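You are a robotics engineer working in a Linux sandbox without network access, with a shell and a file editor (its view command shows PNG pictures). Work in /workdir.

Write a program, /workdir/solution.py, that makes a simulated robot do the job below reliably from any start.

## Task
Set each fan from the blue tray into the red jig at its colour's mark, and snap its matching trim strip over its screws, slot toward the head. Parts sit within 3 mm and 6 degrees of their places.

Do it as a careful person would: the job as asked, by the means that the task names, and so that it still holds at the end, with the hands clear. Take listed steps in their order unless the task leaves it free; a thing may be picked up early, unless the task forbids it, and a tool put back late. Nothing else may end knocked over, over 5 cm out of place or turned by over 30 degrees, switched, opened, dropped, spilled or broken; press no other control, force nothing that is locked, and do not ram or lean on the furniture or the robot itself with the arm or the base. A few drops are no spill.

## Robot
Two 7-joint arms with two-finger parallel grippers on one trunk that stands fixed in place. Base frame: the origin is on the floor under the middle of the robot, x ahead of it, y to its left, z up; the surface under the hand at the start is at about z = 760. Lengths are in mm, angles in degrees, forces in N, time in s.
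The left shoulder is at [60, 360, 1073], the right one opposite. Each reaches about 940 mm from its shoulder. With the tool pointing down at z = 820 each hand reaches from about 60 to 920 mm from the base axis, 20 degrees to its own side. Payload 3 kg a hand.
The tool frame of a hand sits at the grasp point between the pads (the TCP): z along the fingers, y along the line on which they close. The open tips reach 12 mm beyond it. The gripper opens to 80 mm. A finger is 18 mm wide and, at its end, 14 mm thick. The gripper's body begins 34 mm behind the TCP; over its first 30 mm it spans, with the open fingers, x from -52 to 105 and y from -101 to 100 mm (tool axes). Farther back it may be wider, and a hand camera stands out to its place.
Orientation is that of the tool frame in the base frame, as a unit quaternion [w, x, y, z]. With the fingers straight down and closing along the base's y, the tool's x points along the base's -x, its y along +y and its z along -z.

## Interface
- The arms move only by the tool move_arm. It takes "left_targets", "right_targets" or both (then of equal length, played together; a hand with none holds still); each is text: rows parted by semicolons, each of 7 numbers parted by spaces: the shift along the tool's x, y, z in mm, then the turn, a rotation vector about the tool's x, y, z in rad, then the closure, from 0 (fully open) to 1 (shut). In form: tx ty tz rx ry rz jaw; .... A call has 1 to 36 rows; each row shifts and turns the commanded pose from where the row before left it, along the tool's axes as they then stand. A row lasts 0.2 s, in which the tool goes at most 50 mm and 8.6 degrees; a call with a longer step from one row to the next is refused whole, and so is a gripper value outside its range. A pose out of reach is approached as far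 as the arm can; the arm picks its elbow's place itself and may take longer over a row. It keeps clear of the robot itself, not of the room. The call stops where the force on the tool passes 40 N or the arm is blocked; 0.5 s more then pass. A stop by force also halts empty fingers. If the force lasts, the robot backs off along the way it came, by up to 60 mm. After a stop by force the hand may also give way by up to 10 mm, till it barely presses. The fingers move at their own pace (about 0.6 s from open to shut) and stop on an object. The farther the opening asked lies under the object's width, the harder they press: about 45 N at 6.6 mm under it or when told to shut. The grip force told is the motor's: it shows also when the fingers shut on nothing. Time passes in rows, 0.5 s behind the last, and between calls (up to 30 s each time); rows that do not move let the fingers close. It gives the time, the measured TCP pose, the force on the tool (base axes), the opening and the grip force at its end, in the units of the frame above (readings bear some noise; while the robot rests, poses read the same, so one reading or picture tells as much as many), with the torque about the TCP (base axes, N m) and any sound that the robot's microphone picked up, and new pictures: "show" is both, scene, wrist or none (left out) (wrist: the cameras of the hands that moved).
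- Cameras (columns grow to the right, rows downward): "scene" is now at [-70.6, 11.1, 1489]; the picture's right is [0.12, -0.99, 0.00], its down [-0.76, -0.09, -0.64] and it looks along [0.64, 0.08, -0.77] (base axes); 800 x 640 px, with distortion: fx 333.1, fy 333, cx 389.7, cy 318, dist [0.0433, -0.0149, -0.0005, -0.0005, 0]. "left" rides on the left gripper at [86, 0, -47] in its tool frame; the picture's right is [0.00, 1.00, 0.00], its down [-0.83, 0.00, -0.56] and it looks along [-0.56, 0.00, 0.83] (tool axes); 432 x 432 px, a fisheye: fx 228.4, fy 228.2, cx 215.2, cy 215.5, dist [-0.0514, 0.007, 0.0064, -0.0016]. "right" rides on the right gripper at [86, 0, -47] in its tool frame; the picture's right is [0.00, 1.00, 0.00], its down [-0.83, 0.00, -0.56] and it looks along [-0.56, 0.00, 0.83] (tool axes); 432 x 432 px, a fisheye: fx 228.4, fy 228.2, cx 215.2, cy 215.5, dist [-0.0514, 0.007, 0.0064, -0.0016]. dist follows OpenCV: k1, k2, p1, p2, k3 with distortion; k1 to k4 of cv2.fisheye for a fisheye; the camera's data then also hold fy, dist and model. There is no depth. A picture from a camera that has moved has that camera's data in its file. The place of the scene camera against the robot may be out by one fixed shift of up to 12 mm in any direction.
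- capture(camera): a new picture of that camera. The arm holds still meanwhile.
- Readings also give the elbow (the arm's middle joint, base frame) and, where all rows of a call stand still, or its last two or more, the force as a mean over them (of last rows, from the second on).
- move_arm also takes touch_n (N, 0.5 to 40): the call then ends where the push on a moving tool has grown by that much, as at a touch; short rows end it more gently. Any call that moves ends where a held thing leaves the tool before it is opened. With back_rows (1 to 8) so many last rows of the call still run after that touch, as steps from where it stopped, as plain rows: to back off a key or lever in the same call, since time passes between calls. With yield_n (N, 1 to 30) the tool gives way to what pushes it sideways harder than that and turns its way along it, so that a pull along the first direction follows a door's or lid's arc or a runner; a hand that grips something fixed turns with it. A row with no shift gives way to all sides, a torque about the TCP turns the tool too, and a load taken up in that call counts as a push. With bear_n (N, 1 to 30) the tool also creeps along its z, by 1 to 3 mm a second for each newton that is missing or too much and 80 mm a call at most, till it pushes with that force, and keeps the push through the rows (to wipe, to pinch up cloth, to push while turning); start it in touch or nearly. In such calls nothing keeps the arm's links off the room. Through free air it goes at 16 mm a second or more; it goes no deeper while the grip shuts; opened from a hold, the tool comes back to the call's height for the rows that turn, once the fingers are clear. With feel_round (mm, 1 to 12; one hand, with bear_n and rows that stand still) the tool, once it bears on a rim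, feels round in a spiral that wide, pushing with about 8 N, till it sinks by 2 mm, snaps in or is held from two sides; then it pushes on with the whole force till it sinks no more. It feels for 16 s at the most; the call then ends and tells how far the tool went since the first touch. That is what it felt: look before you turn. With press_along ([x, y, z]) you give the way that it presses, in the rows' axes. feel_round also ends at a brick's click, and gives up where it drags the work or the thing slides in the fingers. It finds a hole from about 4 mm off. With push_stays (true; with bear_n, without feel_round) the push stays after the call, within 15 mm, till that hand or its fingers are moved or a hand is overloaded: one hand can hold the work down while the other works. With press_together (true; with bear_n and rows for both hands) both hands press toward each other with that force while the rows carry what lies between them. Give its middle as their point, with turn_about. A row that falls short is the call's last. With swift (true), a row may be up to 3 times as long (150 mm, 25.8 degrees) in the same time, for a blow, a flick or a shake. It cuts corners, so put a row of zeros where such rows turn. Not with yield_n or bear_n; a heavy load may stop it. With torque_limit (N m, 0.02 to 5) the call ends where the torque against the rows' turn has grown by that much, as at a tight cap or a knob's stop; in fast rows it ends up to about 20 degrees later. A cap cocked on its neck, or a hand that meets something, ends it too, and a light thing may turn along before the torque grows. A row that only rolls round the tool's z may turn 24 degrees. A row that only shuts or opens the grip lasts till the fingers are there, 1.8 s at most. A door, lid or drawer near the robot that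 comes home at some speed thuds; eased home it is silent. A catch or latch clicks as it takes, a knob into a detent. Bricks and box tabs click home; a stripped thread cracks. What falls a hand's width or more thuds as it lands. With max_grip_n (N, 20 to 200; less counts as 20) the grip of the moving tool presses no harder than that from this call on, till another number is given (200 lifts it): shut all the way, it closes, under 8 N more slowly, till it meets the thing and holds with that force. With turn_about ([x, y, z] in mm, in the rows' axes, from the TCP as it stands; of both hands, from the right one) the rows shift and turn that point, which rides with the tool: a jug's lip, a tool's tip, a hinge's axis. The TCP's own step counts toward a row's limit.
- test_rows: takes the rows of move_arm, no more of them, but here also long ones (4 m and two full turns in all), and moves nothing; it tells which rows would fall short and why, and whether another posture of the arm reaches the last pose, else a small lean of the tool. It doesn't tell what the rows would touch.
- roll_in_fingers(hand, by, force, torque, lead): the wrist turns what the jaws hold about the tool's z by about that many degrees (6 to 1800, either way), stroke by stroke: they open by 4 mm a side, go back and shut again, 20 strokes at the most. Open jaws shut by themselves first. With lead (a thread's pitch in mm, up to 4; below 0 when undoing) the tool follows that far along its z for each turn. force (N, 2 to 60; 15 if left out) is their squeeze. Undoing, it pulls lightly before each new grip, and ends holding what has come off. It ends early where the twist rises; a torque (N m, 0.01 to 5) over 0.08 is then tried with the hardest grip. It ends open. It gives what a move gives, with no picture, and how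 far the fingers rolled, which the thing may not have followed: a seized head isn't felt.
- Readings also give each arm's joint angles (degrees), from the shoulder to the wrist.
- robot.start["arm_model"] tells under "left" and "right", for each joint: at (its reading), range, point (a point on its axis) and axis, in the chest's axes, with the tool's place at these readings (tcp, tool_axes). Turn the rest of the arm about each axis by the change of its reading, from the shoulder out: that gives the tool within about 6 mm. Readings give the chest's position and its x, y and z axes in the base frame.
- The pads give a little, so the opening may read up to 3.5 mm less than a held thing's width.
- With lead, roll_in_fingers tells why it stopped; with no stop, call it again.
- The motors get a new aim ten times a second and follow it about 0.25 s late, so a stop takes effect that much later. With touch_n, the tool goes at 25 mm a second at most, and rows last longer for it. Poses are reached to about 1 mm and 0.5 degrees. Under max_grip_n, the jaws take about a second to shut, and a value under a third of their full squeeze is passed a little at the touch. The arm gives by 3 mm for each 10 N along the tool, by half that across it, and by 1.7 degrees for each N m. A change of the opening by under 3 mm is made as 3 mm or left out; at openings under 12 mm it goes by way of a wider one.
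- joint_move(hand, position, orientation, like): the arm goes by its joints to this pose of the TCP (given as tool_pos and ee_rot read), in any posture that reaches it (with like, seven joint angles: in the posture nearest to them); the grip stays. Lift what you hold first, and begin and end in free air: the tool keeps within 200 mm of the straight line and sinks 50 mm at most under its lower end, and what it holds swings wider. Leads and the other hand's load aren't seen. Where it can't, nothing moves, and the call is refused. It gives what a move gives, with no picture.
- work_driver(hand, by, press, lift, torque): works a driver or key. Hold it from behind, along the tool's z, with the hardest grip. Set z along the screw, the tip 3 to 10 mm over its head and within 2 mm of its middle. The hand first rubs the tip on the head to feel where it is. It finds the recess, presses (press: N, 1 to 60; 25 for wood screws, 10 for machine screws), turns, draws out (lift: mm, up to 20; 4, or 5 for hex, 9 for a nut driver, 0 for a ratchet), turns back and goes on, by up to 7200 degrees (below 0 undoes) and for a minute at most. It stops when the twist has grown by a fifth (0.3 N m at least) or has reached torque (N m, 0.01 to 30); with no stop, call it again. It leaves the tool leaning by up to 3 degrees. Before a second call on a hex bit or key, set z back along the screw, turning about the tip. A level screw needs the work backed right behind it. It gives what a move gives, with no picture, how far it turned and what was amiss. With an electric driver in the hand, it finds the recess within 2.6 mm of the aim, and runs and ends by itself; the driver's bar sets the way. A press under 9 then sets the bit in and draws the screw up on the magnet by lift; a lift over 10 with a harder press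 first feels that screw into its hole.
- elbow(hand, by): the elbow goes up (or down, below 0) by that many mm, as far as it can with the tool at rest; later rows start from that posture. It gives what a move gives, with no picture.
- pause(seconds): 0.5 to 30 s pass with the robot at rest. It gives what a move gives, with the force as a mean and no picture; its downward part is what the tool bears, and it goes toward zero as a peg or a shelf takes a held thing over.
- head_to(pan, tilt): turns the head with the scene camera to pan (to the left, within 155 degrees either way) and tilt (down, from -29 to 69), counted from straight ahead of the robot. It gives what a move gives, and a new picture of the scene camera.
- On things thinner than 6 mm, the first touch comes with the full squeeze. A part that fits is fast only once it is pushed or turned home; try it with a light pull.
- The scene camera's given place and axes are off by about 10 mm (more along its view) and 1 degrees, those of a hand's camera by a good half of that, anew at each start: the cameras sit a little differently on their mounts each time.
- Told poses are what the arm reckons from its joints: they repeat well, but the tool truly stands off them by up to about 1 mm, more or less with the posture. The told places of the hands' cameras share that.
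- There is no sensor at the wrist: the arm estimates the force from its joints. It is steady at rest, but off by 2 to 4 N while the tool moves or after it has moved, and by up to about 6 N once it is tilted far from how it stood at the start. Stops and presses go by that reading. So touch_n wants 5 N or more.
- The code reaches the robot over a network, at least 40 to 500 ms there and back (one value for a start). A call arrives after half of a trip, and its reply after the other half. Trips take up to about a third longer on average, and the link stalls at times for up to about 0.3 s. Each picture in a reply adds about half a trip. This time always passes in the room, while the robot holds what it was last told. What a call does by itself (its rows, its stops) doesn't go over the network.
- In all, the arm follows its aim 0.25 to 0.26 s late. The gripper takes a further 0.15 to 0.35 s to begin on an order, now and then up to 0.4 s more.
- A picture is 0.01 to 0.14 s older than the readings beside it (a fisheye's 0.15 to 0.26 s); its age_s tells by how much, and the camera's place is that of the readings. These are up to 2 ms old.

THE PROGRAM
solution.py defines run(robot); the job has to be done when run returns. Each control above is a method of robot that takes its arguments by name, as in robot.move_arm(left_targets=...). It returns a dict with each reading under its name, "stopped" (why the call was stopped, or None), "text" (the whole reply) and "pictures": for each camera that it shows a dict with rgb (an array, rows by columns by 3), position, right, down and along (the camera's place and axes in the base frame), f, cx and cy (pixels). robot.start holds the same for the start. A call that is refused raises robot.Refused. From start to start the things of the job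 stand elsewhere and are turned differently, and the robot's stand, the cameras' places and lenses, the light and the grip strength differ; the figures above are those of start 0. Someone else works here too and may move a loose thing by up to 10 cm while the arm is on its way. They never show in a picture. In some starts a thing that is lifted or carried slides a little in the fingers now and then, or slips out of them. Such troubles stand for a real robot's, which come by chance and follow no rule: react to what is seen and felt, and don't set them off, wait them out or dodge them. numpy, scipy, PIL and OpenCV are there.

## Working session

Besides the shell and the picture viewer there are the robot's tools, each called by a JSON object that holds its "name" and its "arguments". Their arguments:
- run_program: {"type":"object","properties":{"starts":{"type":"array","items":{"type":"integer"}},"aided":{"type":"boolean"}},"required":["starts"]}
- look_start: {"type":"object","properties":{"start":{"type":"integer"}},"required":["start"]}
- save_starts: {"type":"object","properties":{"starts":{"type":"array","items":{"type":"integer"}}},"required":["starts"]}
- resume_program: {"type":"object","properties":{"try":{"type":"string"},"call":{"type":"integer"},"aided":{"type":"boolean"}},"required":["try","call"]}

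Start 0 reads:
time_s: 0.0
left_tool_pos: [558.7, 248.5, 1085.4]
left_ee_rot: [-0.001, 0.001, 1.0, 0.001]
left_contact_force: [0.0, 0.0, 0.0]
left_wrist_torque: [0.0, 0.0, 0.0]
left_gripper_width: 80.0
left_grip_force: 0.0
left_joint angles: [5.9, -6.8, 6.5, 124.3, 0.8, 62.6, 11.9]
left_elbow: [103.0, 346.0, 1397.0]
right_tool_pos: [532.1, -220.6, 1072.8]
right_ee_rot: [-0.001, 0.0, 1.0, 0.0]
right_contact_force: [0.0, 0.0, 0.0]
right_wrist_torque: [0.0, 0.0, 0.0]
right_gripper_width: 80.0
right_grip_force: 0.0
right_joint angles: [10.7, -9.4, 5.5, 129.0, 1.0, 60.4, 15.7]
right_elbow: [86.9, -347.0, 1398.0]
chest position: [0.0, -0.0, 1073.0]
chest axes: [[1.0, 0.0, 0.0], [0.0, 1.0, 0.0], [0.0, 0.0, 1.0]]
head pan, tilt: [6.8, 50.2]
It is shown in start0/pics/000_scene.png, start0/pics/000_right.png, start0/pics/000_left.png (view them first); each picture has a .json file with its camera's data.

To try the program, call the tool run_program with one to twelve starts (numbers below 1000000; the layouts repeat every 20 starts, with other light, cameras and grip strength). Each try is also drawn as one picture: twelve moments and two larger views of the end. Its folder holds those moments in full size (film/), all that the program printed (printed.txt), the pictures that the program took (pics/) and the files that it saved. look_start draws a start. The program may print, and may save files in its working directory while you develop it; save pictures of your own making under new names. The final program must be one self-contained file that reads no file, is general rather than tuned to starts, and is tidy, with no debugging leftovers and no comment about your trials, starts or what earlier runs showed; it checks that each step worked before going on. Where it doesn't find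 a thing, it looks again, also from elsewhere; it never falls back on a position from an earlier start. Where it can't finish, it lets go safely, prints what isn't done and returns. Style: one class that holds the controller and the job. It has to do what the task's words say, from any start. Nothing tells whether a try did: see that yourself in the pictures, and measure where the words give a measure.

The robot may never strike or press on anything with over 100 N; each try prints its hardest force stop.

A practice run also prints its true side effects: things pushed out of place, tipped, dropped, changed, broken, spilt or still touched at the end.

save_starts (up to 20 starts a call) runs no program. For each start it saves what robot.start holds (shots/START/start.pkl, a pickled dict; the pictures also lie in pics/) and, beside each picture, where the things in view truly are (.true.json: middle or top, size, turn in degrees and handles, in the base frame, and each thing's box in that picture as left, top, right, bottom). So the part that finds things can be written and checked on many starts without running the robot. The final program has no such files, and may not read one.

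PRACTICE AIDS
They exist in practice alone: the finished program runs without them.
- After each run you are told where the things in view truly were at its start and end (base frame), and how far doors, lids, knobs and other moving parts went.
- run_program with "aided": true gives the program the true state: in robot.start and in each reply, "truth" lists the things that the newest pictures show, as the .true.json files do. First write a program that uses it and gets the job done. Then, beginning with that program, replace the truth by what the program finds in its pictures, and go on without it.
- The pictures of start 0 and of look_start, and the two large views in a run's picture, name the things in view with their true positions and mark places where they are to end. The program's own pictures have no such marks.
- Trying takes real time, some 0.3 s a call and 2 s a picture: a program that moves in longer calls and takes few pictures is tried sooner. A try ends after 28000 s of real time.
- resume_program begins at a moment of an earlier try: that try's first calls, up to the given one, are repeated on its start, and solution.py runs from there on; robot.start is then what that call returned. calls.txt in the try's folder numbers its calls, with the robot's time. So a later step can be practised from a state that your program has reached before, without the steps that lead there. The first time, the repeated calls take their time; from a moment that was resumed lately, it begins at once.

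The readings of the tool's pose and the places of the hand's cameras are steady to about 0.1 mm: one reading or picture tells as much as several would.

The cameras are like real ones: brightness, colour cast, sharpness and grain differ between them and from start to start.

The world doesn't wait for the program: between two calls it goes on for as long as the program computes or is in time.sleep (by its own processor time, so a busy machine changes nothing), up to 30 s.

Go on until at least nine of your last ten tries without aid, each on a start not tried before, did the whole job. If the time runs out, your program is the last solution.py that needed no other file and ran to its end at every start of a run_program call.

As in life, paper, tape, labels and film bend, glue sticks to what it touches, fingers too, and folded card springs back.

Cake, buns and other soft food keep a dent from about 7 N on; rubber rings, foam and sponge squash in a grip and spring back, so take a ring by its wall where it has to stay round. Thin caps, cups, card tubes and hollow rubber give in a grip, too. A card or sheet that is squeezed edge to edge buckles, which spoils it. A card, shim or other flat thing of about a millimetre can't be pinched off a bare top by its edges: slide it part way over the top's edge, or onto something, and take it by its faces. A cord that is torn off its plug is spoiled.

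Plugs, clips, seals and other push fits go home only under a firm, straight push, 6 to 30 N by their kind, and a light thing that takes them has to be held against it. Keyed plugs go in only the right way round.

```bash
cd /workdir; ls -laR . | head -50; for f in start0/pics/*.json; do echo $f; cat $f; echo; done; nproc; free -g; python3 -c "import cv2, scipy, numpy; print(cv2.__version__, scipy.__version__, numpy.__version__)"
```

```text
.:
total 16
drwxr-xr-x  4 agent agent 4096 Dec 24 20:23 .
drwxr-xr-x 22 root  root  4096 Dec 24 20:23 ..
drwxr-xr-x  2 agent agent 4096 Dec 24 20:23 pics
drwxr-xr-x  3 agent agent 4096 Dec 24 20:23 start0

./pics:
total 8
drwxr-xr-x 2 agent agent 4096 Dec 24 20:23 .
drwxr-xr-x 4 agent agent 4096 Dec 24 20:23 ..

./start0:
total 12
drwxr-xr-x 3 agent agent 4096 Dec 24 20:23 .
drwxr-xr-x 4 agent agent 4096 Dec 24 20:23 ..
drwxr-xr-x 2 agent agent 4096 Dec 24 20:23 pics

./start0/pics:
total 1292
drwxr-xr-x 2 agent agent   4096 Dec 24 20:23 .
drwxr-xr-x 3 agent agent   4096 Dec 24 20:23 ..
-rw-r--r-- 1 agent agent    269 Jan  1  1970 000_left.json
-rw-r--r-- 1 agent agent 301159 Jan  1  1970 000_left.png
-rw-r--r-- 1 agent agent    271 Jan  1  1970 000_right.json
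-rw-r--r-- 1 agent agent 279220 Jan  1  1970 000_right.png
-rw-r--r-- 1 agent agent    270 Jan  1  1970 000_scene.json
-rw-r--r-- 1 agent agent 716501 Jan  1  1970 000_scene.png
start0/pics/000_left.json
{"position": [472.9, 248.4, 1133.1], "right": [-0.0009, 1.0, 0.0007], "down": [0.8276, 0.0003, 0.5614], "along": [0.5614, 0.0011, -0.8276], "f": 228.4, "cx": 215.2, "cy": 215.5, "fy": 228.2, "dist": [-0.0514, 0.007, 0.0064, -0.0016], "model": "fisheye", "age_s": 0.257}
start0/pics/000_right.json
{"position": [445.6, -220.7, 1119.5], "right": [-0.0018, 1.0, -0.0007], "down": [0.8275, 0.0018, 0.5615], "along": [0.5615, 0.0004, -0.8275], "f": 228.4, "cx": 215.2, "cy": 215.5, "fy": 228.2, "dist": [-0.0514, 0.007, 0.0064, -0.0016], "model": "fisheye", "age_s": 0.155}
start0/pics/000_scene.json
{"position": [-70.6, 11.1, 1489.0], "right": [0.118, -0.993, 0.0], "down": [-0.763, -0.0907, -0.64], "along": [0.6355, 0.0755, -0.7684], "f": 333.1, "cx": 389.7, "cy": 318.0, "fy": 333.0, "dist": [0.0433, -0.0149, -0.0005, -0.0005, 0], "model": "radial", "age_s": 0.142}
2
               total        used        free      shared  buff/cache   available
Mem:               3           0           3           0           0           3
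Swap:              0           0           0
4.12.0 1.16.1 2.3.5
```

View /workdir/start0/pics/000_scene.png

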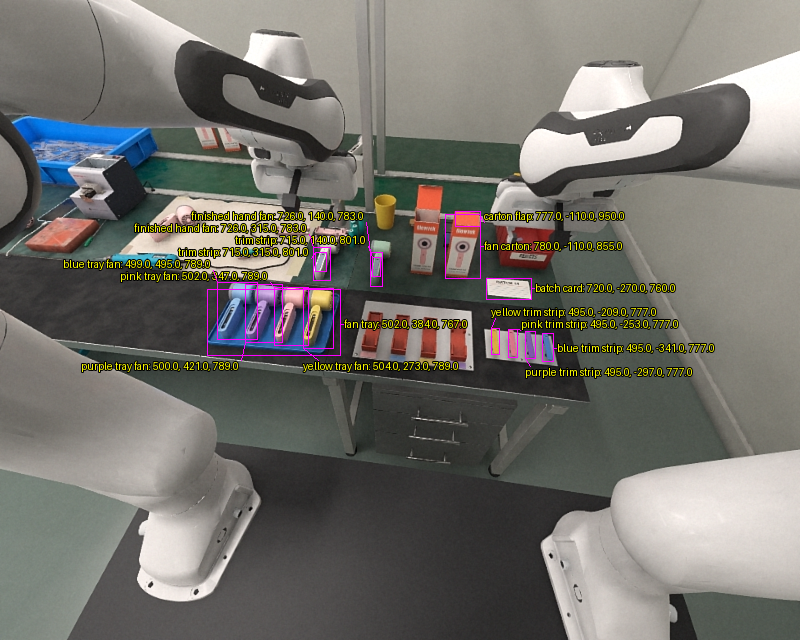

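View /workdir/start0/pics/000_right.png

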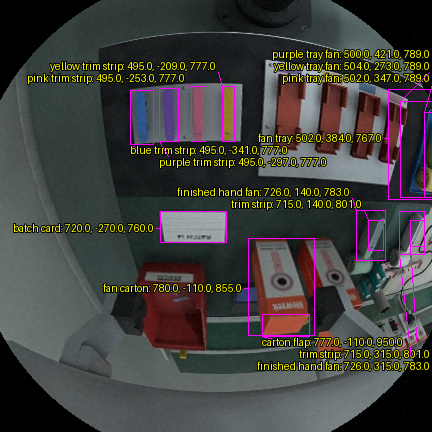

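View /workdir/start0/pics/000_left.png

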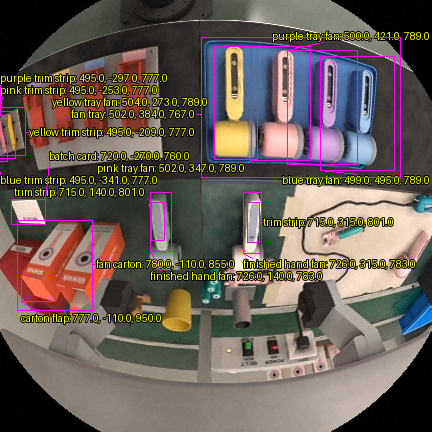

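{"name": "save_starts", "arguments": {"starts": [0,1,2,3,4,5,6,7,8,9,10,11,12,13,14,15,16,17,18,19]}}

```text
shots/0: start.pkl, pics/000_scene.true.json, pics/000_right.true.json, pics/000_left.true.json
shots/1: start.pkl, pics/000_scene.true.json, pics/000_right.true.json, pics/000_left.true.json
shots/2: start.pkl, pics/000_scene.true.json, pics/000_right.true.json, pics/000_left.true.json
shots/3: start.pkl, pics/000_scene.true.json, pics/000_right.true.json, pics/000_left.true.json
shots/4: start.pkl, pics/000_scene.true.json, pics/000_right.true.json, pics/000_left.true.json
shots/5: start.pkl, pics/000_scene.true.json, pics/000_right.true.json, pics/000_left.true.json
shots/6: start.pkl, pics/000_scene.true.json, pics/000_right.true.json, pics/000_left.true.json
shots/7: start.pkl, pics/000_scene.true.json, pics/000_right.true.json, pics/000_left.true.json
shots/8: start.pkl, pics/000_scene.true.json, pics/000_right.true.json, pics/000_left.true.json
shots/9: start.pkl, pics/000_scene.true.json, pics/000_right.true.json, pics/000_left.true.json
shots/10: start.pkl, pics/000_scene.true.json, pics/000_right.true.json, pics/000_left.true.json
shots/11: start.pkl, pics/000_scene.true.json, pics/000_right.true.json, pics/000_left.true.json
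shots/12: start.pkl, pics/000_scene.true.json, pics/000_right.true.json, pics/000_left.true.json
shots/13: start.pkl, pics/000_scene.true.json, pics/000_right.true.json, pics/000_left.true.json
shots/14: start.pkl, pics/000_scene.true.json, pics/000_right.true.json, pics/000_left.true.json
shots/15: start.pkl, pics/000_scene.true.json, pics/000_right.true.json, pics/000_left.true.json
shots/16: start.pkl, pics/000_scene.true.json, pics/000_right.true.json, pics/000_left.true.json
shots/17: start.pkl, pics/000_scene.true.json, pics/000_right.true.json, pics/000_left.true.json
shots/18: start.pkl, pics/000_scene.true.json, pics/000_right.true.json, pics/000_left.true.json
shots/19: start.pkl, pics/000_scene.true.json, pics/000_right.true.json, pics/000_left.true.json
```

```bash
cd /workdir; ls -R shots/0; cat shots/0/pics/000_scene.true.json; echo; python3 -c "
import pickle
s=pickle.load(open('shots/0/start.pkl','rb'))
for k,v in s.items():
    if k=='pictures':
        for c,p in v.items(): print(c,{a:(b if a!='rgb' else b.shape) for a,b in p.items()})
    else: print(k,':',v)
"
```

```text
shots/0:
pics
start.pkl

shots/0/pics:
000_left.json
000_left.png
000_left.true.json
000_right.json
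000_right.png
000_right.true.json
000_scene.json
000_scene.png
000_scene.true.json
{"time_s": 0.0, "things": [{"name": "pink tray fan", "centre": [502.0, 347.0, 789.0], "size": [174.0, 61.0, 57.0], "yaw": 1.0, "tilt": 3, "foot_top_z": [755.0, 823.0], "box": [274, 287, 308, 345]}, {"name": "blue tray fan", "centre": [499.0, 495.0, 789.0], "size": [174.0, 61.0, 57.0], "yaw": 1.0, "tilt": 3, "foot_top_z": [755.0, 823.0], "box": [217, 282, 257, 339]}, {"name": "yellow tray fan", "centre": [504.0, 273.0, 789.0], "size": [174.0, 61.0, 57.0], "yaw": 1.0, "tilt": 3, "foot_top_z": [755.0, 823.0], "box": [303, 288, 333, 348]}, {"name": "purple tray fan", "centre": [500.0, 421.0, 789.0], "size": [174.0, 61.0, 57.0], "yaw": 1.0, "tilt": 3, "foot_top_z": [755.0, 823.0], "box": [245, 284, 282, 342]}, {"name": "pink trim strip", "centre": [495.0, -253.0, 777.0], "size": [85.0, 14.0, 7.0], "yaw": 0.0, "tilt": 0, "foot_top_z": [773.0, 780.0], "box": [508, 329, 517, 357]}, {"name": "blue trim strip", "centre": [495.0, -341.0, 777.0], "size": [85.0, 14.0, 7.0], "yaw": 0.0, "tilt": 0, "foot_top_z": [773.0, 780.0], "box": [542, 333, 553, 361]}, {"name": "yellow trim strip", "centre": [495.0, -209.0, 777.0], "size": [85.0, 14.0, 7.0], "yaw": 0.0, "tilt": 0, "foot_top_z": [773.0, 780.0], "box": [491, 328, 499, 354]}, {"name": "purple trim strip", "centre": [495.0, -297.0, 777.0], "size": [85.0, 14.0, 7.0], "yaw": 0.0, "tilt": 0, "foot_top_z": [773.0, 780.0], "box": [525, 331, 535, 358]}, {"name": "carton flap", "centre": [777.0, -110.0, 950.0], "moves": "turns", "axis": [0.0, 1.0, 0.0], "pivot": [812.0, -110.0, 950.0], "now": -0.0, "shut_open": [0.0, 150.0], "box": [455, 211, 480, 226]}, {"name": "trim strip", "centre": [715.0, 315.0, 801.0], "size": [85.0, 14.0, 2.0], "yaw": 0.0, "tilt": 3, "foot_top_z":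 [798.0, 805.0], "box": [315, 252, 326, 271]}, {"name": "trim strip", "centre": [715.0, 140.0, 801.0], "size": [85.0, 14.0, 2.0], "yaw": 0.0, "tilt": 3, "foot_top_z": [798.0, 805.0], "box": [372, 257, 380, 276]}, {"name": "fan carton", "centre": [780.0, -110.0, 855.0], "size": [68.0, 64.0, 190.0], "yaw": -90.0, "tilt": 0, "foot_top_z": [760.0, 950.0], "box": [445, 214, 480, 278]}, {"name": "finished hand fan", "centre": [726.0, 315.0, 783.0], "size": [113.0, 24.0, 40.0], "yaw": 0.0, "tilt": 3, "foot_top_z": [760.0, 806.0], "box": [313, 247, 330, 280]}, {"name": "fan tray", "centre": [502.0, 384.0, 767.0], "size": [310.0, 210.0, 14.0], "yaw": -89.0, "tilt": 0, "foot_top_z": [760.0, 774.0], "box": [207, 289, 340, 355]}, {"name": "finished hand fan", "centre": [726.0, 140.0, 783.0], "size": [113.0, 24.0, 40.0], "yaw": 0.0, "tilt": 3, "foot_top_z": [760.0, 806.0], "box": [370, 252, 382, 286]}, {"name": "batch card", "centre": [720.0, -270.0, 760.0], "size": [127.0, 76.0, 0.0], "yaw": -90.0, "tilt": 0, "foot_top_z": [760.0, 760.0], "box": [486, 278, 531, 299]}]}
stopped : None
text : time_s: 0.0
left_tool_pos: [558.7, 248.5, 1085.4]
left_ee_rot: [-0.001, 0.001, 1.0, 0.001]
left_contact_force: [0.0, 0.0, 0.0]
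left_wrist_torque: [0.0, 0.0, 0.0]
left_gripper_width: 80.0
left_grip_force: 0.0
left_joint angles: [5.9, -6.8, 6.5, 124.3, 0.8, 62.6, 11.9]
left_elbow: [103.0, 346.0, 1397.0]
right_tool_pos: [532.1, -220.6, 1072.8]
right_ee_rot: [-0.001, 0.0, 1.0, 0.0]
right_contact_force: [0.0, 0.0, 0.0]
right_wrist_torque: [0.0, 0.0, 0.0]
right_gripper_width: 80.0
right_grip_force: 0.0
right_joint angles: [10.7, -9.4, 5.5, 129.0, 1.0, 60.4, 15.7]
right_elbow: [86.9, -347.0, 1398.0]
chest position: [0.0, -0.0, 1073.0]
chest axes: [[1.0, 0.0, 0.0], [0.0, 1.0, 0.0], [0.0, 0.0, 1.0]]
head pan, tilt: [6.8, 50.2]
time_s : 0.0
left_tool_pos : [558.7, 248.5, 1085.4]
left_ee_rot : [-0.001, 0.001, 1.0, 0.001]
left_contact_force : [0.0, 0.0, 0.0]
left_wrist_torque : [0.0, 0.0, 0.0]
left_gripper_width : 80.0
left_grip_force : 0.0
left_joint angles : [5.9, -6.8, 6.5, 124.3, 0.8, 62.6, 11.9]
left_elbow : [103.0, 346.0, 1397.0]
right_tool_pos : [532.1, -220.6, 1072.8]
right_ee_rot : [-0.001, 0.0, 1.0, 0.0]
right_contact_force : [0.0, 0.0, 0.0]
right_wrist_torque : [0.0, 0.0, 0.0]
right_gripper_width : 80.0
right_grip_force : 0.0
right_joint angles : [10.7, -9.4, 5.5, 129.0, 1.0, 60.4, 15.7]
right_elbow : [86.9, -347.0, 1398.0]
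chest position : [0.0, -0.0, 1073.0]
chest axes : [[1.0, 0.0, 0.0], [0.0, 1.0, 0.0], [0.0, 0.0, 1.0]]
head pan, tilt : [6.8, 50.2]
scene {'position': array([ -70.6,   11.1, 1489. ]), 'right': array([ 0.118, -0.993,  0.   ]), 'down': array([-0.763 , -0.0907, -0.64  ]), 'along': array([ 0.6355,  0.0755, -0.7684]), 'f': 333.1, 'cx': 389.7, 'cy': 318.0, 'fy': 333.0, 'dist': array([ 0.0433, -0.0149, -0.0005, -0.0005,  0.    ]), 'model': 'radial', 'age_s': 0.142, 'rgb': (640, 800, 3)}
right {'position': array([ 445.6, -220.7, 1119.5]), 'right': array([-1.8e-03,  1.0e+00, -7.0e-04]), 'down': array([0.8275, 0.0018, 0.5615]), 'along': array([ 5.615e-01,  4.000e-04, -8.275e-01]), 'f': 228.4, 'cx': 215.2, 'cy': 215.5, 'fy': 228.2, 'dist': array([-0.0514,  0.007 ,  0.0064, -0.0016]), 'model': 'fisheye', 'age_s': 0.155, 'rgb': (432, 432, 3)}
left {'position': array([ 472.9,  248.4, 1133.1]), 'right': array([-9.e-04,  1.e+00,  7.e-04]), 'down': array([8.276e-01, 3.000e-04, 5.614e-01]), 'along': array([ 0.5614,  0.0011, -0.8276]), 'f': 228.4, 'cx': 215.2, 'cy': 215.5, 'fy': 228.2, 'dist': array([-0.0514,  0.007 ,  0.0064, -0.0016]), 'model': 'fisheye', 'age_s': 0.257, 'rgb': (432, 432, 3)}
arm_model : {'left': {'at': [5.87, -6.83, 6.54, 124.26, 0.82, 62.59, 11.93], 'range': [[-164.0, 164.0], [-99.0, 99.0], [-164.0, 164.0], [6.0, 174.0], [-164.0, 164.0], [-33.0, 179.0], [-209.0, 119.0]], 'point': [[60.0, 360.0, 0.0], [60.0, 360.0, 0.0], [22.6, 363.8, 313.8], [102.6, 346.2, 323.5], [472.9, 266.5, 219.5], [472.9, 266.5, 219.5], [558.9, 248.3, 112.4]], 'axis': [[0.0, 0.0, -1.0], [0.1023, 0.9948, 0.0], [0.1183, -0.0122, -0.9929], [0.2141, 0.9767, 0.0135], [-0.868, 0.1838, 0.4614], [0.2077, 0.9782, 0.0009], [0.001, -0.0011, 1.0]], 'slides': [False, False, False, False, False, False, False],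 'tcp': [558.8, 248.4, 12.4], 'tool_axes': [[-1.0, 0.0009, 0.001], [0.0009, 1.0, 0.0011], [-0.001, 0.0011, -1.0]]}, 'right': {'at': [10.71, -9.42, 5.53, 129.01, 1.04, 60.42, 15.68], 'range': [[-164.0, 164.0], [-99.0, 99.0], [-164.0, 164.0], [6.0, 174.0], [-164.0, 164.0], [-33.0, 179.0], [-209.0, 119.0]], 'point': [[60.0, -360.0, 0.0], [60.0, -360.0, 0.0], [9.2, -369.6, 311.7], [87.3, -346.7, 325.2], [447.6, -244.2, 207.0], [447.6, -244.2, 207.0], [532.2, -220.5, 99.9]], 'axis': [[0.0, 0.0, 1.0], [-0.1859, 0.9826, 0.0], [-0.1607, -0.0304, 0.9865], [-0.2785, 0.9603, -0.0158], [0.8369, 0.2346, -0.4945], [-0.2699, 0.9629, 0.0], [-0.0009, -0.0003, -1.0]], 'slides': [False, False, False, False, False, False, False], 'tcp': [532.1, -220.5, -0.1], 'tool_axes': [[-1.0, 0.0004, 0.0009], [0.0004, 1.0, -0.0003], [-0.0009, -0.0003, -1.0]]}}
```

```bash
cd /workdir; mkdir -p view; python3 -c "
import pickle, json, numpy as np
from PIL import Image
for i in range(20):
    s=pickle.load(open(f'shots/{i}/start.pkl','rb'))
    print('---',i, s['left_tool_pos'], s['right_tool_pos'], s['left_ee_rot'], s['right_ee_rot'], s['head pan, tilt'], s['pictures']['scene']['position'], s['chest position'])
    T={}
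    for c in ['scene','left','right']:
        for t in json.load(open(f'shots/{i}/pics/000_{c}.true.json'))['things']:
            T[(t['name'],tuple(t['centre']))]=t
    for k in sorted(T):
        t=T[k]
        if 'carton' in k[0] or 'card' in k[0] or 'finished' in k[0] or k[0]=='trim strip': continue
        print('   ',t['name'],t['centre'],t.get('size'),t.get('yaw'),t.get('tilt'))
"
```

```text
--- 0 [558.7, 248.5, 1085.4] [532.1, -220.6, 1072.8] [-0.001, 0.001, 1.0, 0.001] [-0.001, 0.0, 1.0, 0.0] [6.8, 50.2] [ -70.6   11.1 1489. ] [0.0, -0.0, 1073.0]
    blue tray fan [499.0, 495.0, 789.0] [174.0, 61.0, 57.0] 1.0 3
    blue trim strip [495.0, -341.0, 777.0] [85.0, 14.0, 7.0] 0.0 0
    fan tray [502.0, 384.0, 767.0] [310.0, 210.0, 14.0] -89.0 0
    pink tray fan [502.0, 347.0, 789.0] [174.0, 61.0, 57.0] 1.0 3
    pink trim strip [495.0, -253.0, 777.0] [85.0, 14.0, 7.0] 0.0 0
    purple tray fan [500.0, 421.0, 789.0] [174.0, 61.0, 57.0] 1.0 3
    purple trim strip [495.0, -297.0, 777.0] [85.0, 14.0, 7.0] 0.0 0
    yellow tray fan [504.0, 273.0, 789.0] [174.0, 61.0, 57.0] 1.0 3
    yellow trim strip [495.0, -209.0, 777.0] [85.0, 14.0, 7.0] 0.0 0
--- 1 [666.3, 210.2, 1011.7] [467.6, -255.6, 1017.5] [-0.001, 0.0, 1.0, 0.001] [0.0, 0.0, 1.0, 0.0] [3.9, 44.0] [ -62.6    7.  1499.6] [0.1, 0.0, 1072.9]
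    battery cell [955.0, 195.0, 792.0] [18.0, 18.0, 65.0] -90.0 0
    blue tray fan [623.0, 427.0, 789.0] [174.0, 61.0, 57.0] 2.0 3
    blue trim strip [595.0, -391.0, 777.0] [85.0, 14.0, 7.0] 0.0 0
    fan head [914.0, 90.0, 788.0] None None None
    fan head [914.0, 265.0, 788.0] None None None
    fan tray [628.0, 316.0, 767.0] [310.0, 210.0, 14.0] -88.0 0
    pink tray fan [628.0, 279.0, 789.0] [174.0, 61.0, 57.0] 2.0 3
    pink trim strip [595.0, -303.0, 777.0] [85.0, 14.0, 7.0] 0.0 0
    purple tray fan [625.0, 353.0, 789.0] [174.0, 61.0, 57.0] 2.0 3
    purple trim strip [595.0, -347.0, 777.0] [85.0, 14.0, 7.0] 0.0 0
    yellow tray fan [631.0, 205.0, 789.0] [174.0, 61.0, 57.0] 2.0 3
    yellow trim strip [595.0, -259.0, 777.0] [85.0, 14.0, 7.0] 0.0 0
--- 2 [581.6, 147.2, 1062.0] [508.6, -233.4, 1019.8] [0.0, 0.0, 1.0, 0.0] [0.0, 0.0, 1.0, 0.0] [0.9, 44.7] [ -63.2    1.5 1498.3] [0.1, 0.0, 1073.2]
    blue tray fan [672.0, 360.0, 789.0] [174.0, 61.0, 57.0] -9.0 3
    blue trim strip [645.0, -441.0, 777.0] [85.0, 14.0, 7.0] 0.0 0
    fan tray [656.0, 251.0, 767.0] [310.0, 210.0, 14.0] -99.0 0
    pink tray fan [649.0, 214.0, 789.0] [174.0, 61.0, 57.0] -9.0 3
    pink trim strip [645.0, -353.0, 777.0] [85.0, 14.0, 7.0] 0.0 0
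    purple tray fan [660.0, 287.0, 789.0] [174.0, 61.0, 57.0] -9.0 3
    purple trim strip [645.0, -397.0, 777.0] [85.0, 14.0, 7.0] 0.0 0
    yellow tray fan [637.0, 141.0, 789.0] [174.0, 61.0, 57.0] -9.0 3
    yellow trim strip [645.0, -309.0, 777.0] [85.0, 14.0, 7.0] 0.0 0
--- 3 [562.1, 308.1, 1105.2] [557.6, -143.3, 1036.5] [0.0, 0.001, 1.0, 0.0] [0.001, 0.0, 1.0, 0.0] [7.8, 45.5] [ -65.1   13.6 1496.9] [0.0, -0.0, 1073.1]
    blue tray fan [620.0, 505.0, 789.0] [174.0, 61.0, 57.0] -3.0 3
    blue trim strip [595.0, -291.0, 777.0] [85.0, 14.0, 7.0] 0.0 0
    fan tray [617.0, 395.0, 767.0] [310.0, 210.0, 14.0] -92.0 0
    pink tray fan [614.0, 358.0, 789.0] [174.0, 61.0, 57.0] -3.0 3
    pink trim strip [595.0, -203.0, 777.0] [85.0, 14.0, 7.0] 0.0 0
    purple tray fan [617.0, 431.0, 789.0] [174.0, 61.0, 57.0] -3.0 3
    purple trim strip [595.0, -247.0, 777.0] [85.0, 14.0, 7.0] 0.0 0
    yellow tray fan [611.0, 284.0, 789.0] [174.0, 61.0, 57.0] -3.0 3
    yellow trim strip [595.0, -159.0, 777.0] [85.0, 14.0, 7.0] 0.0 0
--- 4 [533.4, 95.7, 1055.4] [532.1, -271.4, 1112.5] [0.0, 0.0, 1.0, 0.0] [0.0, 0.0, 1.0, 0.0] [-2.8, 51.2] [ -71.2   -4.5 1487.5] [-0.1, 0.0, 1073.1]
    blue tray fan [542.0, 382.0, 789.0] [174.0, 61.0, 57.0] 1.0 3
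    blue trim strip [545.0, -441.0, 777.0] [85.0, 14.0, 7.0] 0.0 0
    fan tray [545.0, 271.0, 767.0] [310.0, 210.0, 14.0] -89.0 0
    pink tray fan [545.0, 234.0, 789.0] [174.0, 61.0, 57.0] 1.0 3
    pink trim strip [545.0, -353.0, 777.0] [85.0, 14.0, 7.0] 0.0 0
    purple tray fan [544.0, 308.0, 789.0] [174.0, 61.0, 57.0] 1.0 3
    purple trim strip [545.0, -397.0, 777.0] [85.0, 14.0, 7.0] 0.0 0
    yellow tray fan [546.0, 160.0, 789.0] [174.0, 61.0, 57.0] 1.0 3
    yellow trim strip [545.0, -309.0, 777.0] [85.0, 14.0, 7.0] 0.0 0
--- 5 [662.3, 210.3, 1040.1] [506.8, -187.7, 1075.4] [0.0, 0.0, 1.0, 0.0] [0.001, -0.001, 1.0, 0.0] [1.1, 47.8] [ -66.8    1.8 1493.1] [0.1, 0.1, 1073.1]
    blue tray fan [587.0, 422.0, 789.0] [174.0, 61.0, 57.0] 2.0 3
    blue trim strip [595.0, -391.0, 777.0] [85.0, 14.0, 7.0] 0.0 0
    fan head [914.0, 90.0, 788.0] None None None
    fan head [914.0, 265.0, 788.0] None None None
    fan tray [592.0, 312.0, 767.0] [310.0, 210.0, 14.0] -88.0 0
    pink tray fan [592.0, 275.0, 789.0] [174.0, 61.0, 57.0] 2.0 3
    pink trim strip [595.0, -303.0, 777.0] [85.0, 14.0, 7.0] 0.0 0
    purple tray fan [589.0, 348.0, 789.0] [174.0, 61.0, 57.0] 2.0 3
    purple trim strip [595.0, -347.0, 777.0] [85.0, 14.0, 7.0] 0.0 0
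    yellow tray fan [594.0, 201.0, 789.0] [174.0, 61.0, 57.0] 2.0 3
    yellow trim strip [595.0, -259.0, 777.0] [85.0, 14.0, 7.0] 0.0 0
--- 6 [497.3, 223.8, 1047.8] [638.0, -245.7, 1014.0] [0.0, 0.001, 1.0, 0.0] [0.0, 0.0, 1.0, 0.0] [7.0, 44.4] [ -63.6   12.3 1498.9] [0.1, 0.1, 1073.1]
    blue tray fan [657.0, 493.0, 789.0] [174.0, 61.0, 57.0] 4.0 3
    blue trim strip [645.0, -291.0, 777.0] [85.0, 14.0, 7.0] 0.0 0
    fan tray [665.0, 383.0, 767.0] [310.0, 210.0, 14.0] -86.0 0
    pink tray fan [667.0, 345.0, 789.0] [174.0, 61.0, 57.0] 4.0 3
    pink trim strip [645.0, -203.0, 777.0] [85.0, 14.0, 7.0] 0.0 0
    purple tray fan [662.0, 419.0, 789.0] [174.0, 61.0, 57.0] 4.0 3
    purple trim strip [645.0, -247.0, 777.0] [85.0, 14.0, 7.0] 0.0 0
    yellow tray fan [671.0, 271.0, 789.0] [174.0, 61.0, 57.0] 4.0 3
    yellow trim strip [645.0, -159.0, 777.0] [85.0, 14.0, 7.0] 0.0 0
--- 7 [499.1, 178.7, 1104.4] [498.5, -163.8, 1051.6] [0.0, 0.0, 1.0, 0.0] [-0.001, 0.0, 1.0, -0.001] [7.9, 48.1] [ -68.1   13.3 1492.5] [-0.1, 0.0, 1073.2]
    blue tray fan [567.0, 476.0, 789.0] [174.0, 61.0, 57.0] 1.0 3
    blue trim strip [545.0, -341.0, 777.0] [85.0, 14.0, 7.0] 0.0 0
    fan tray [571.0, 366.0, 767.0] [310.0, 210.0, 14.0] -89.0 0
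    pink tray fan [571.0, 328.0, 789.0] [174.0, 61.0, 57.0] 1.0 3
    pink trim strip [545.0, -253.0, 777.0] [85.0, 14.0, 7.0] 0.0 0
    purple tray fan [569.0, 402.0, 789.0] [174.0, 61.0, 57.0] 1.0 3
    purple trim strip [545.0, -297.0, 777.0] [85.0, 14.0, 7.0] 0.0 0
    yellow tray fan [573.0, 254.0, 789.0] [174.0, 61.0, 57.0] 1.0 3
    yellow trim strip [545.0, -209.0, 777.0] [85.0, 14.0, 7.0] 0.0 0
--- 8 [484.1, 298.7, 1008.5] [598.8, -197.0, 1020.6] [0.0, 0.0, 1.0, 0.0] [0.0, 0.001, 1.0, 0.0] [8.7, 47.1] [ -67.1   14.8 1494.2] [0.0, 0.2, 1073.0]
    blue tray fan [556.0, 500.0, 789.0] [174.0, 61.0, 57.0] 2.0 3
    blue trim strip [545.0, -341.0, 777.0] [85.0, 14.0, 7.0] 0.0 0
    fan tray [561.0, 389.0, 767.0] [310.0, 210.0, 14.0] -88.0 0
    pink tray fan [561.0, 352.0, 789.0] [174.0, 61.0, 57.0] 2.0 3
    pink trim strip [545.0, -253.0, 777.0] [85.0, 14.0, 7.0] 0.0 0
    purple tray fan [558.0, 426.0, 789.0] [174.0, 61.0, 57.0] 2.0 3
    purple trim strip [545.0, -297.0, 777.0] [85.0, 14.0, 7.0] 0.0 0
    yellow tray fan [564.0, 278.0, 789.0] [174.0, 61.0, 57.0] 2.0 3
    yellow trim strip [545.0, -209.0, 777.0] [85.0, 14.0, 7.0] 0.0 0
--- 9 [489.5, 405.2, 1066.1] [626.1, -175.1, 1017.2] [0.0, 0.001, 1.0, 0.0] [-0.001, 0.001, 1.0, 0.0] [12.4, 45.0] [ -65.9   21.6 1497.8] [0.1, -0.1, 1073.0]
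    blue tray fan [612.0, 572.0, 789.0] [174.0, 61.0, 57.0] 1.0 3
    blue trim strip [595.0, -241.0, 777.0] [85.0, 14.0, 7.0] 0.0 0
    fan tray [615.0, 461.0, 767.0] [310.0, 210.0, 14.0] -89.0 0
    pink tray fan [615.0, 424.0, 789.0] [174.0, 61.0, 57.0] 1.0 3
    pink trim strip [595.0, -153.0, 777.0] [85.0, 14.0, 7.0] 0.0 0
    purple tray fan [614.0, 498.0, 789.0] [174.0, 61.0, 57.0] 1.0 3
    purple trim strip [595.0, -197.0, 777.0] [85.0, 14.0, 7.0] 0.0 0
    yellow tray fan [617.0, 350.0, 789.0] [174.0, 61.0, 57.0] 1.0 3
    yellow trim strip [595.0, -109.0, 777.0] [85.0, 14.0, 7.0] 0.0 0
--- 10 [459.3, 231.4, 1050.1] [503.3, -214.9, 1082.8] [-0.001, 0.0, 1.0, 0.0] [0.0, 0.001, 1.0, 0.0] [8.5, 45.7] [ -65.4   14.7 1496.8] [-0.1, -0.1, 1072.9]
    blue tray fan [603.0, 497.0, 789.0] [174.0, 61.0, 57.0] 2.0 3
    blue trim strip [595.0, -341.0, 777.0] [85.0, 14.0, 7.0] 0.0 0
    fan tray [608.0, 386.0, 767.0] [310.0, 210.0, 14.0] -88.0 0
    pink tray fan [609.0, 349.0, 789.0] [174.0, 61.0, 57.0] 2.0 3
    pink trim strip [595.0, -253.0, 777.0] [85.0, 14.0, 7.0] 0.0 0
    purple tray fan [606.0, 423.0, 789.0] [174.0, 61.0, 57.0] 2.0 3
    purple trim strip [595.0, -297.0, 777.0] [85.0, 14.0, 7.0] 0.0 0
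    yellow tray fan [612.0, 275.0, 789.0] [174.0, 61.0, 57.0] 2.0 3
    yellow trim strip [595.0, -209.0, 777.0] [85.0, 14.0, 7.0] 0.0 0
--- 11 [511.7, 141.7, 1039.8] [574.9, -276.7, 1071.2] [0.0, 0.0, 1.0, 0.0] [0.0, 0.0, 1.0, 0.0] [3.3, 46.9] [ -65.9    5.6 1494.5] [-0.1, -0.0, 1072.9]
    blue tray fan [563.0, 415.0, 789.0] [174.0, 61.0, 57.0] 0.0 3
    blue trim strip [545.0, -391.0, 777.0] [85.0, 14.0, 7.0] 0.0 0
    fan tray [565.0, 304.0, 767.0] [310.0, 210.0, 14.0] -90.0 0
    pink tray fan [564.0, 267.0, 789.0] [174.0, 61.0, 57.0] 0.0 3
    pink trim strip [545.0, -303.0, 777.0] [85.0, 14.0, 7.0] 0.0 0
    purple tray fan [564.0, 341.0, 789.0] [174.0, 61.0, 57.0] 0.0 3
    purple trim strip [545.0, -347.0, 777.0] [85.0, 14.0, 7.0] 0.0 0
    yellow tray fan [565.0, 193.0, 789.0] [174.0, 61.0, 57.0] 0.0 3
    yellow trim strip [545.0, -259.0, 777.0] [85.0, 14.0, 7.0] 0.0 0
--- 12 [540.6, 264.5, 1079.2] [510.9, -208.7, 1041.9] [0.0, 0.001, 1.0, 0.0] [0.0, 0.0, 1.0, 0.0] [10.5, 50.7] [ -72.1   17.  1488.2] [0.1, -0.0, 1073.1]
    blue tray fan [509.0, 453.0, 789.0] [174.0, 61.0, 57.0] -5.0 3
    blue trim strip [495.0, -341.0, 777.0] [85.0, 14.0, 7.0] 0.0 0
    fan tray [501.0, 342.0, 767.0] [310.0, 210.0, 14.0] -95.0 0
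    pink tray fan [497.0, 305.0, 789.0] [174.0, 61.0, 57.0] -5.0 3
    pink trim strip [495.0, -253.0, 777.0] [85.0, 14.0, 7.0] 0.0 0
    purple tray fan [503.0, 379.0, 789.0] [174.0, 61.0, 57.0] -5.0 3
    purple trim strip [495.0, -297.0, 777.0] [85.0, 14.0, 7.0] 0.0 0
    yellow tray fan [491.0, 231.0, 789.0] [174.0, 61.0, 57.0] -5.0 3
    yellow trim strip [495.0, -209.0, 777.0] [85.0, 14.0, 7.0] 0.0 0
--- 13 [510.2, 125.3, 1037.1] [549.2, -280.3, 1075.2] [0.0, 0.0, 1.0, 0.0] [0.0, 0.0, 1.0, 0.0] [1.3, 53.4] [ -74.2    2.1 1483.8] [-0.1, -0.0, 1072.9]
    blue tray fan [465.0, 394.0, 789.0] [174.0, 61.0, 57.0] -6.0 3
    blue trim strip [445.0, -391.0, 777.0] [85.0, 14.0, 7.0] 0.0 0
    fan tray [454.0, 283.0, 767.0] [310.0, 210.0, 14.0] -96.0 0
    pink tray fan [449.0, 246.0, 789.0] [174.0, 61.0, 57.0] -6.0 3
    pink trim strip [445.0, -303.0, 777.0] [85.0, 14.0, 7.0] 0.0 0
    purple tray fan [457.0, 320.0, 789.0] [174.0, 61.0, 57.0] -6.0 3
    purple trim strip [445.0, -347.0, 777.0] [85.0, 14.0, 7.0] 0.0 0
    yellow tray fan [441.0, 173.0, 789.0] [174.0, 61.0, 57.0] -6.0 3
    yellow trim strip [445.0, -259.0, 777.0] [85.0, 14.0, 7.0] 0.0 0
--- 14 [470.0, 210.5, 1072.8] [527.0, -307.9, 1055.3] [0.0, 0.0, 1.0, 0.0] [-0.001, -0.001, 1.0, -0.001] [3.8, 51.6] [ -68.7    6.2 1483. ] [0.1, -0.1, 1073.0]
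    blue tray fan [550.0, 411.0, 789.0] [174.0, 61.0, 57.0] 3.0 3
    blue trim strip [545.0, -391.0, 777.0] [85.0, 14.0, 7.0] 0.0 0
    fan tray [556.0, 301.0, 767.0] [310.0, 210.0, 14.0] -87.0 0
    pink tray fan [556.0, 263.0, 789.0] [174.0, 61.0, 57.0] 3.0 3
    pink trim strip [545.0, -303.0, 777.0] [85.0, 14.0, 7.0] 0.0 0
    purple tray fan [553.0, 337.0, 789.0] [174.0, 61.0, 57.0] 3.0 3
    purple trim strip [545.0, -347.0, 777.0] [85.0, 14.0, 7.0] 0.0 0
    yellow tray fan [560.0, 189.0, 789.0] [174.0, 61.0, 57.0] 3.0 3
    yellow trim strip [545.0, -259.0, 777.0] [85.0, 14.0, 7.0] 0.0 0
--- 15 [610.5, 326.6, 1031.2] [640.4, -235.8, 1032.4] [0.0, 0.0, 1.0, 0.0] [0.0, 0.0, 1.0, 0.0] [6.3, 51.2] [ -71.7   10.2 1487.4] [-0.0, 0.0, 1073.0]
    blue tray fan [496.0, 491.0, 789.0] [174.0, 61.0, 57.0] 1.0 3
    blue trim strip [495.0, -291.0, 777.0] [85.0, 14.0, 7.0] 0.0 0
    fan tray [499.0, 381.0, 767.0] [310.0, 210.0, 14.0] -89.0 0
    pink tray fan [499.0, 344.0, 789.0] [174.0, 61.0, 57.0] 1.0 3
    pink trim strip [495.0, -203.0, 777.0] [85.0, 14.0, 7.0] 0.0 0
    purple tray fan [497.0, 417.0, 789.0] [174.0, 61.0, 57.0] 1.0 3
    purple trim strip [495.0, -247.0, 777.0] [85.0, 14.0, 7.0] 0.0 0
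    yellow tray fan [500.0, 270.0, 789.0] [174.0, 61.0, 57.0] 1.0 3
    yellow trim strip [495.0, -159.0, 777.0] [85.0, 14.0, 7.0] 0.0 0
--- 16 [522.9, 319.0, 1016.2] [496.7, -178.7, 1039.1] [-0.001, 0.0, 1.0, -0.001] [0.0, 0.001, 1.0, 0.0] [12.0, 46.6] [ -67.5   20.5 1495.1] [0.1, 0.2, 1073.1]
    blue tray fan [598.0, 548.0, 789.0] [174.0, 61.0, 57.0] 1.0 3
    blue trim strip [595.0, -291.0, 777.0] [85.0, 14.0, 7.0] 0.0 0
    fan tray [601.0, 437.0, 767.0] [310.0, 210.0, 14.0] -89.0 0
    pink tray fan [600.0, 400.0, 789.0] [174.0, 61.0, 57.0] 1.0 3
    pink trim strip [595.0, -203.0, 777.0] [85.0, 14.0, 7.0] 0.0 0
    purple tray fan [599.0, 474.0, 789.0] [174.0, 61.0, 57.0] 1.0 3
    purple trim strip [595.0, -247.0, 777.0] [85.0, 14.0, 7.0] 0.0 0
    yellow tray fan [602.0, 326.0, 789.0] [174.0, 61.0, 57.0] 1.0 3
    yellow trim strip [595.0, -159.0, 777.0] [85.0, 14.0, 7.0] 0.0 0
--- 17 [548.7, 307.2, 1006.1] [560.2, -168.3, 1097.9] [0.0, 0.0, 1.0, 0.0] [0.0, 0.0, 1.0, 0.0] [15.6, 47.4] [ -69.8   26.2 1493.8] [0.0, 0.1, 1072.9]
    blue tray fan [599.0, 548.0, 789.0] [174.0, 61.0, 57.0] -3.0 3
    blue trim strip [595.0, -241.0, 777.0] [85.0, 14.0, 7.0] 0.0 0
    fan tray [595.0, 437.0, 767.0] [310.0, 210.0, 14.0] -93.0 0
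    pink tray fan [592.0, 400.0, 789.0] [174.0, 61.0, 57.0] -3.0 3
    pink trim strip [595.0, -153.0, 777.0] [85.0, 14.0, 7.0] 0.0 0
    purple tray fan [596.0, 474.0, 789.0] [174.0, 61.0, 57.0] -3.0 3
    purple trim strip [595.0, -197.0, 777.0] [85.0, 14.0, 7.0] 0.0 0
    yellow tray fan [589.0, 326.0, 789.0] [174.0, 61.0, 57.0] -3.0 3
    yellow trim strip [595.0, -109.0, 777.0] [85.0, 14.0, 7.0] 0.0 0
--- 18 [480.0, 71.7, 1044.2] [587.2, -314.0, 1059.8] [0.0, 0.0, 1.0, 0.0] [0.0, 0.0, 1.0, 0.0] [3.9, 60.8] [ -85.3    5.4 1473. ] [-0.0, -0.1, 1073.1]
    blue tray fan [511.0, 349.0, 789.0] [174.0, 61.0, 57.0] 1.0 3
    blue trim strip [495.0, -441.0, 777.0] [85.0, 14.0, 7.0] 0.0 0
    fan tray [514.0, 238.0, 767.0] [310.0, 210.0, 14.0] -89.0 0
    pink tray fan [514.0, 201.0, 789.0] [174.0, 61.0, 57.0] 1.0 3
    pink trim strip [495.0, -353.0, 777.0] [85.0, 14.0, 7.0] 0.0 0
    purple tray fan [512.0, 275.0, 789.0] [174.0, 61.0, 57.0] 1.0 3
    purple trim strip [495.0, -397.0, 777.0] [85.0, 14.0, 7.0] 0.0 0
    yellow tray fan [515.0, 127.0, 789.0] [174.0, 61.0, 57.0] 1.0 3
    yellow trim strip [495.0, -309.0, 777.0] [85.0, 14.0, 7.0] 0.0 0
--- 19 [540.0, 298.1, 1099.0] [491.5, -244.2, 1075.0] [0.0, 0.0, 1.0, 0.0] [0.0, 0.001, 1.0, 0.0] [4.7, 44.5] [ -63.3    8.3 1498.7] [-0.2, -0.0, 1072.9]
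    blue tray fan [664.0, 459.0, 789.0] [174.0, 61.0, 57.0] -5.0 3
    blue trim strip [645.0, -341.0, 777.0] [85.0, 14.0, 7.0] 0.0 0
    fan tray [655.0, 349.0, 767.0] [310.0, 210.0, 14.0] -95.0 0
    pink tray fan [651.0, 312.0, 789.0] [174.0, 61.0, 57.0] -5.0 3
    pink trim strip [645.0, -253.0, 777.0] [85.0, 14.0, 7.0] 0.0 0
    purple tray fan [657.0, 385.0, 789.0] [174.0, 61.0, 57.0] -5.0 3
    purple trim strip [645.0, -297.0, 777.0] [85.0, 14.0, 7.0] 0.0 0
    yellow tray fan [644.0, 238.0, 789.0] [174.0, 61.0, 57.0] -5.0 3
    yellow trim strip [645.0, -209.0, 777.0] [85.0, 14.0, 7.0] 0.0 0
```

```bash
cd /workdir; python3 -c "
import pickle, json, numpy as np
from PIL import Image
ims=[]
for i in range(20):
    s=pickle.load(open(f'shots/{i}/start.pkl','rb'))
    ims.append(s['pictures']['scene']['rgb'][170:450,130:670])
for k in range(2):
    rows=[np.hstack(ims[k*10+j*2:k*10+j*2+2]) for j in range(5)]
    Image.fromarray(np.vstack(rows)).save(f'view/scenes{k}.png')
s=pickle.load(open(f'shots/0/start.pkl','rb'))
Image.fromarray(s['pictures']['scene']['rgb'][230:400,190:590]).resize((1600,680),Image.LANCZOS).save('view/s0.png')
"
```

```text
(no output)
```

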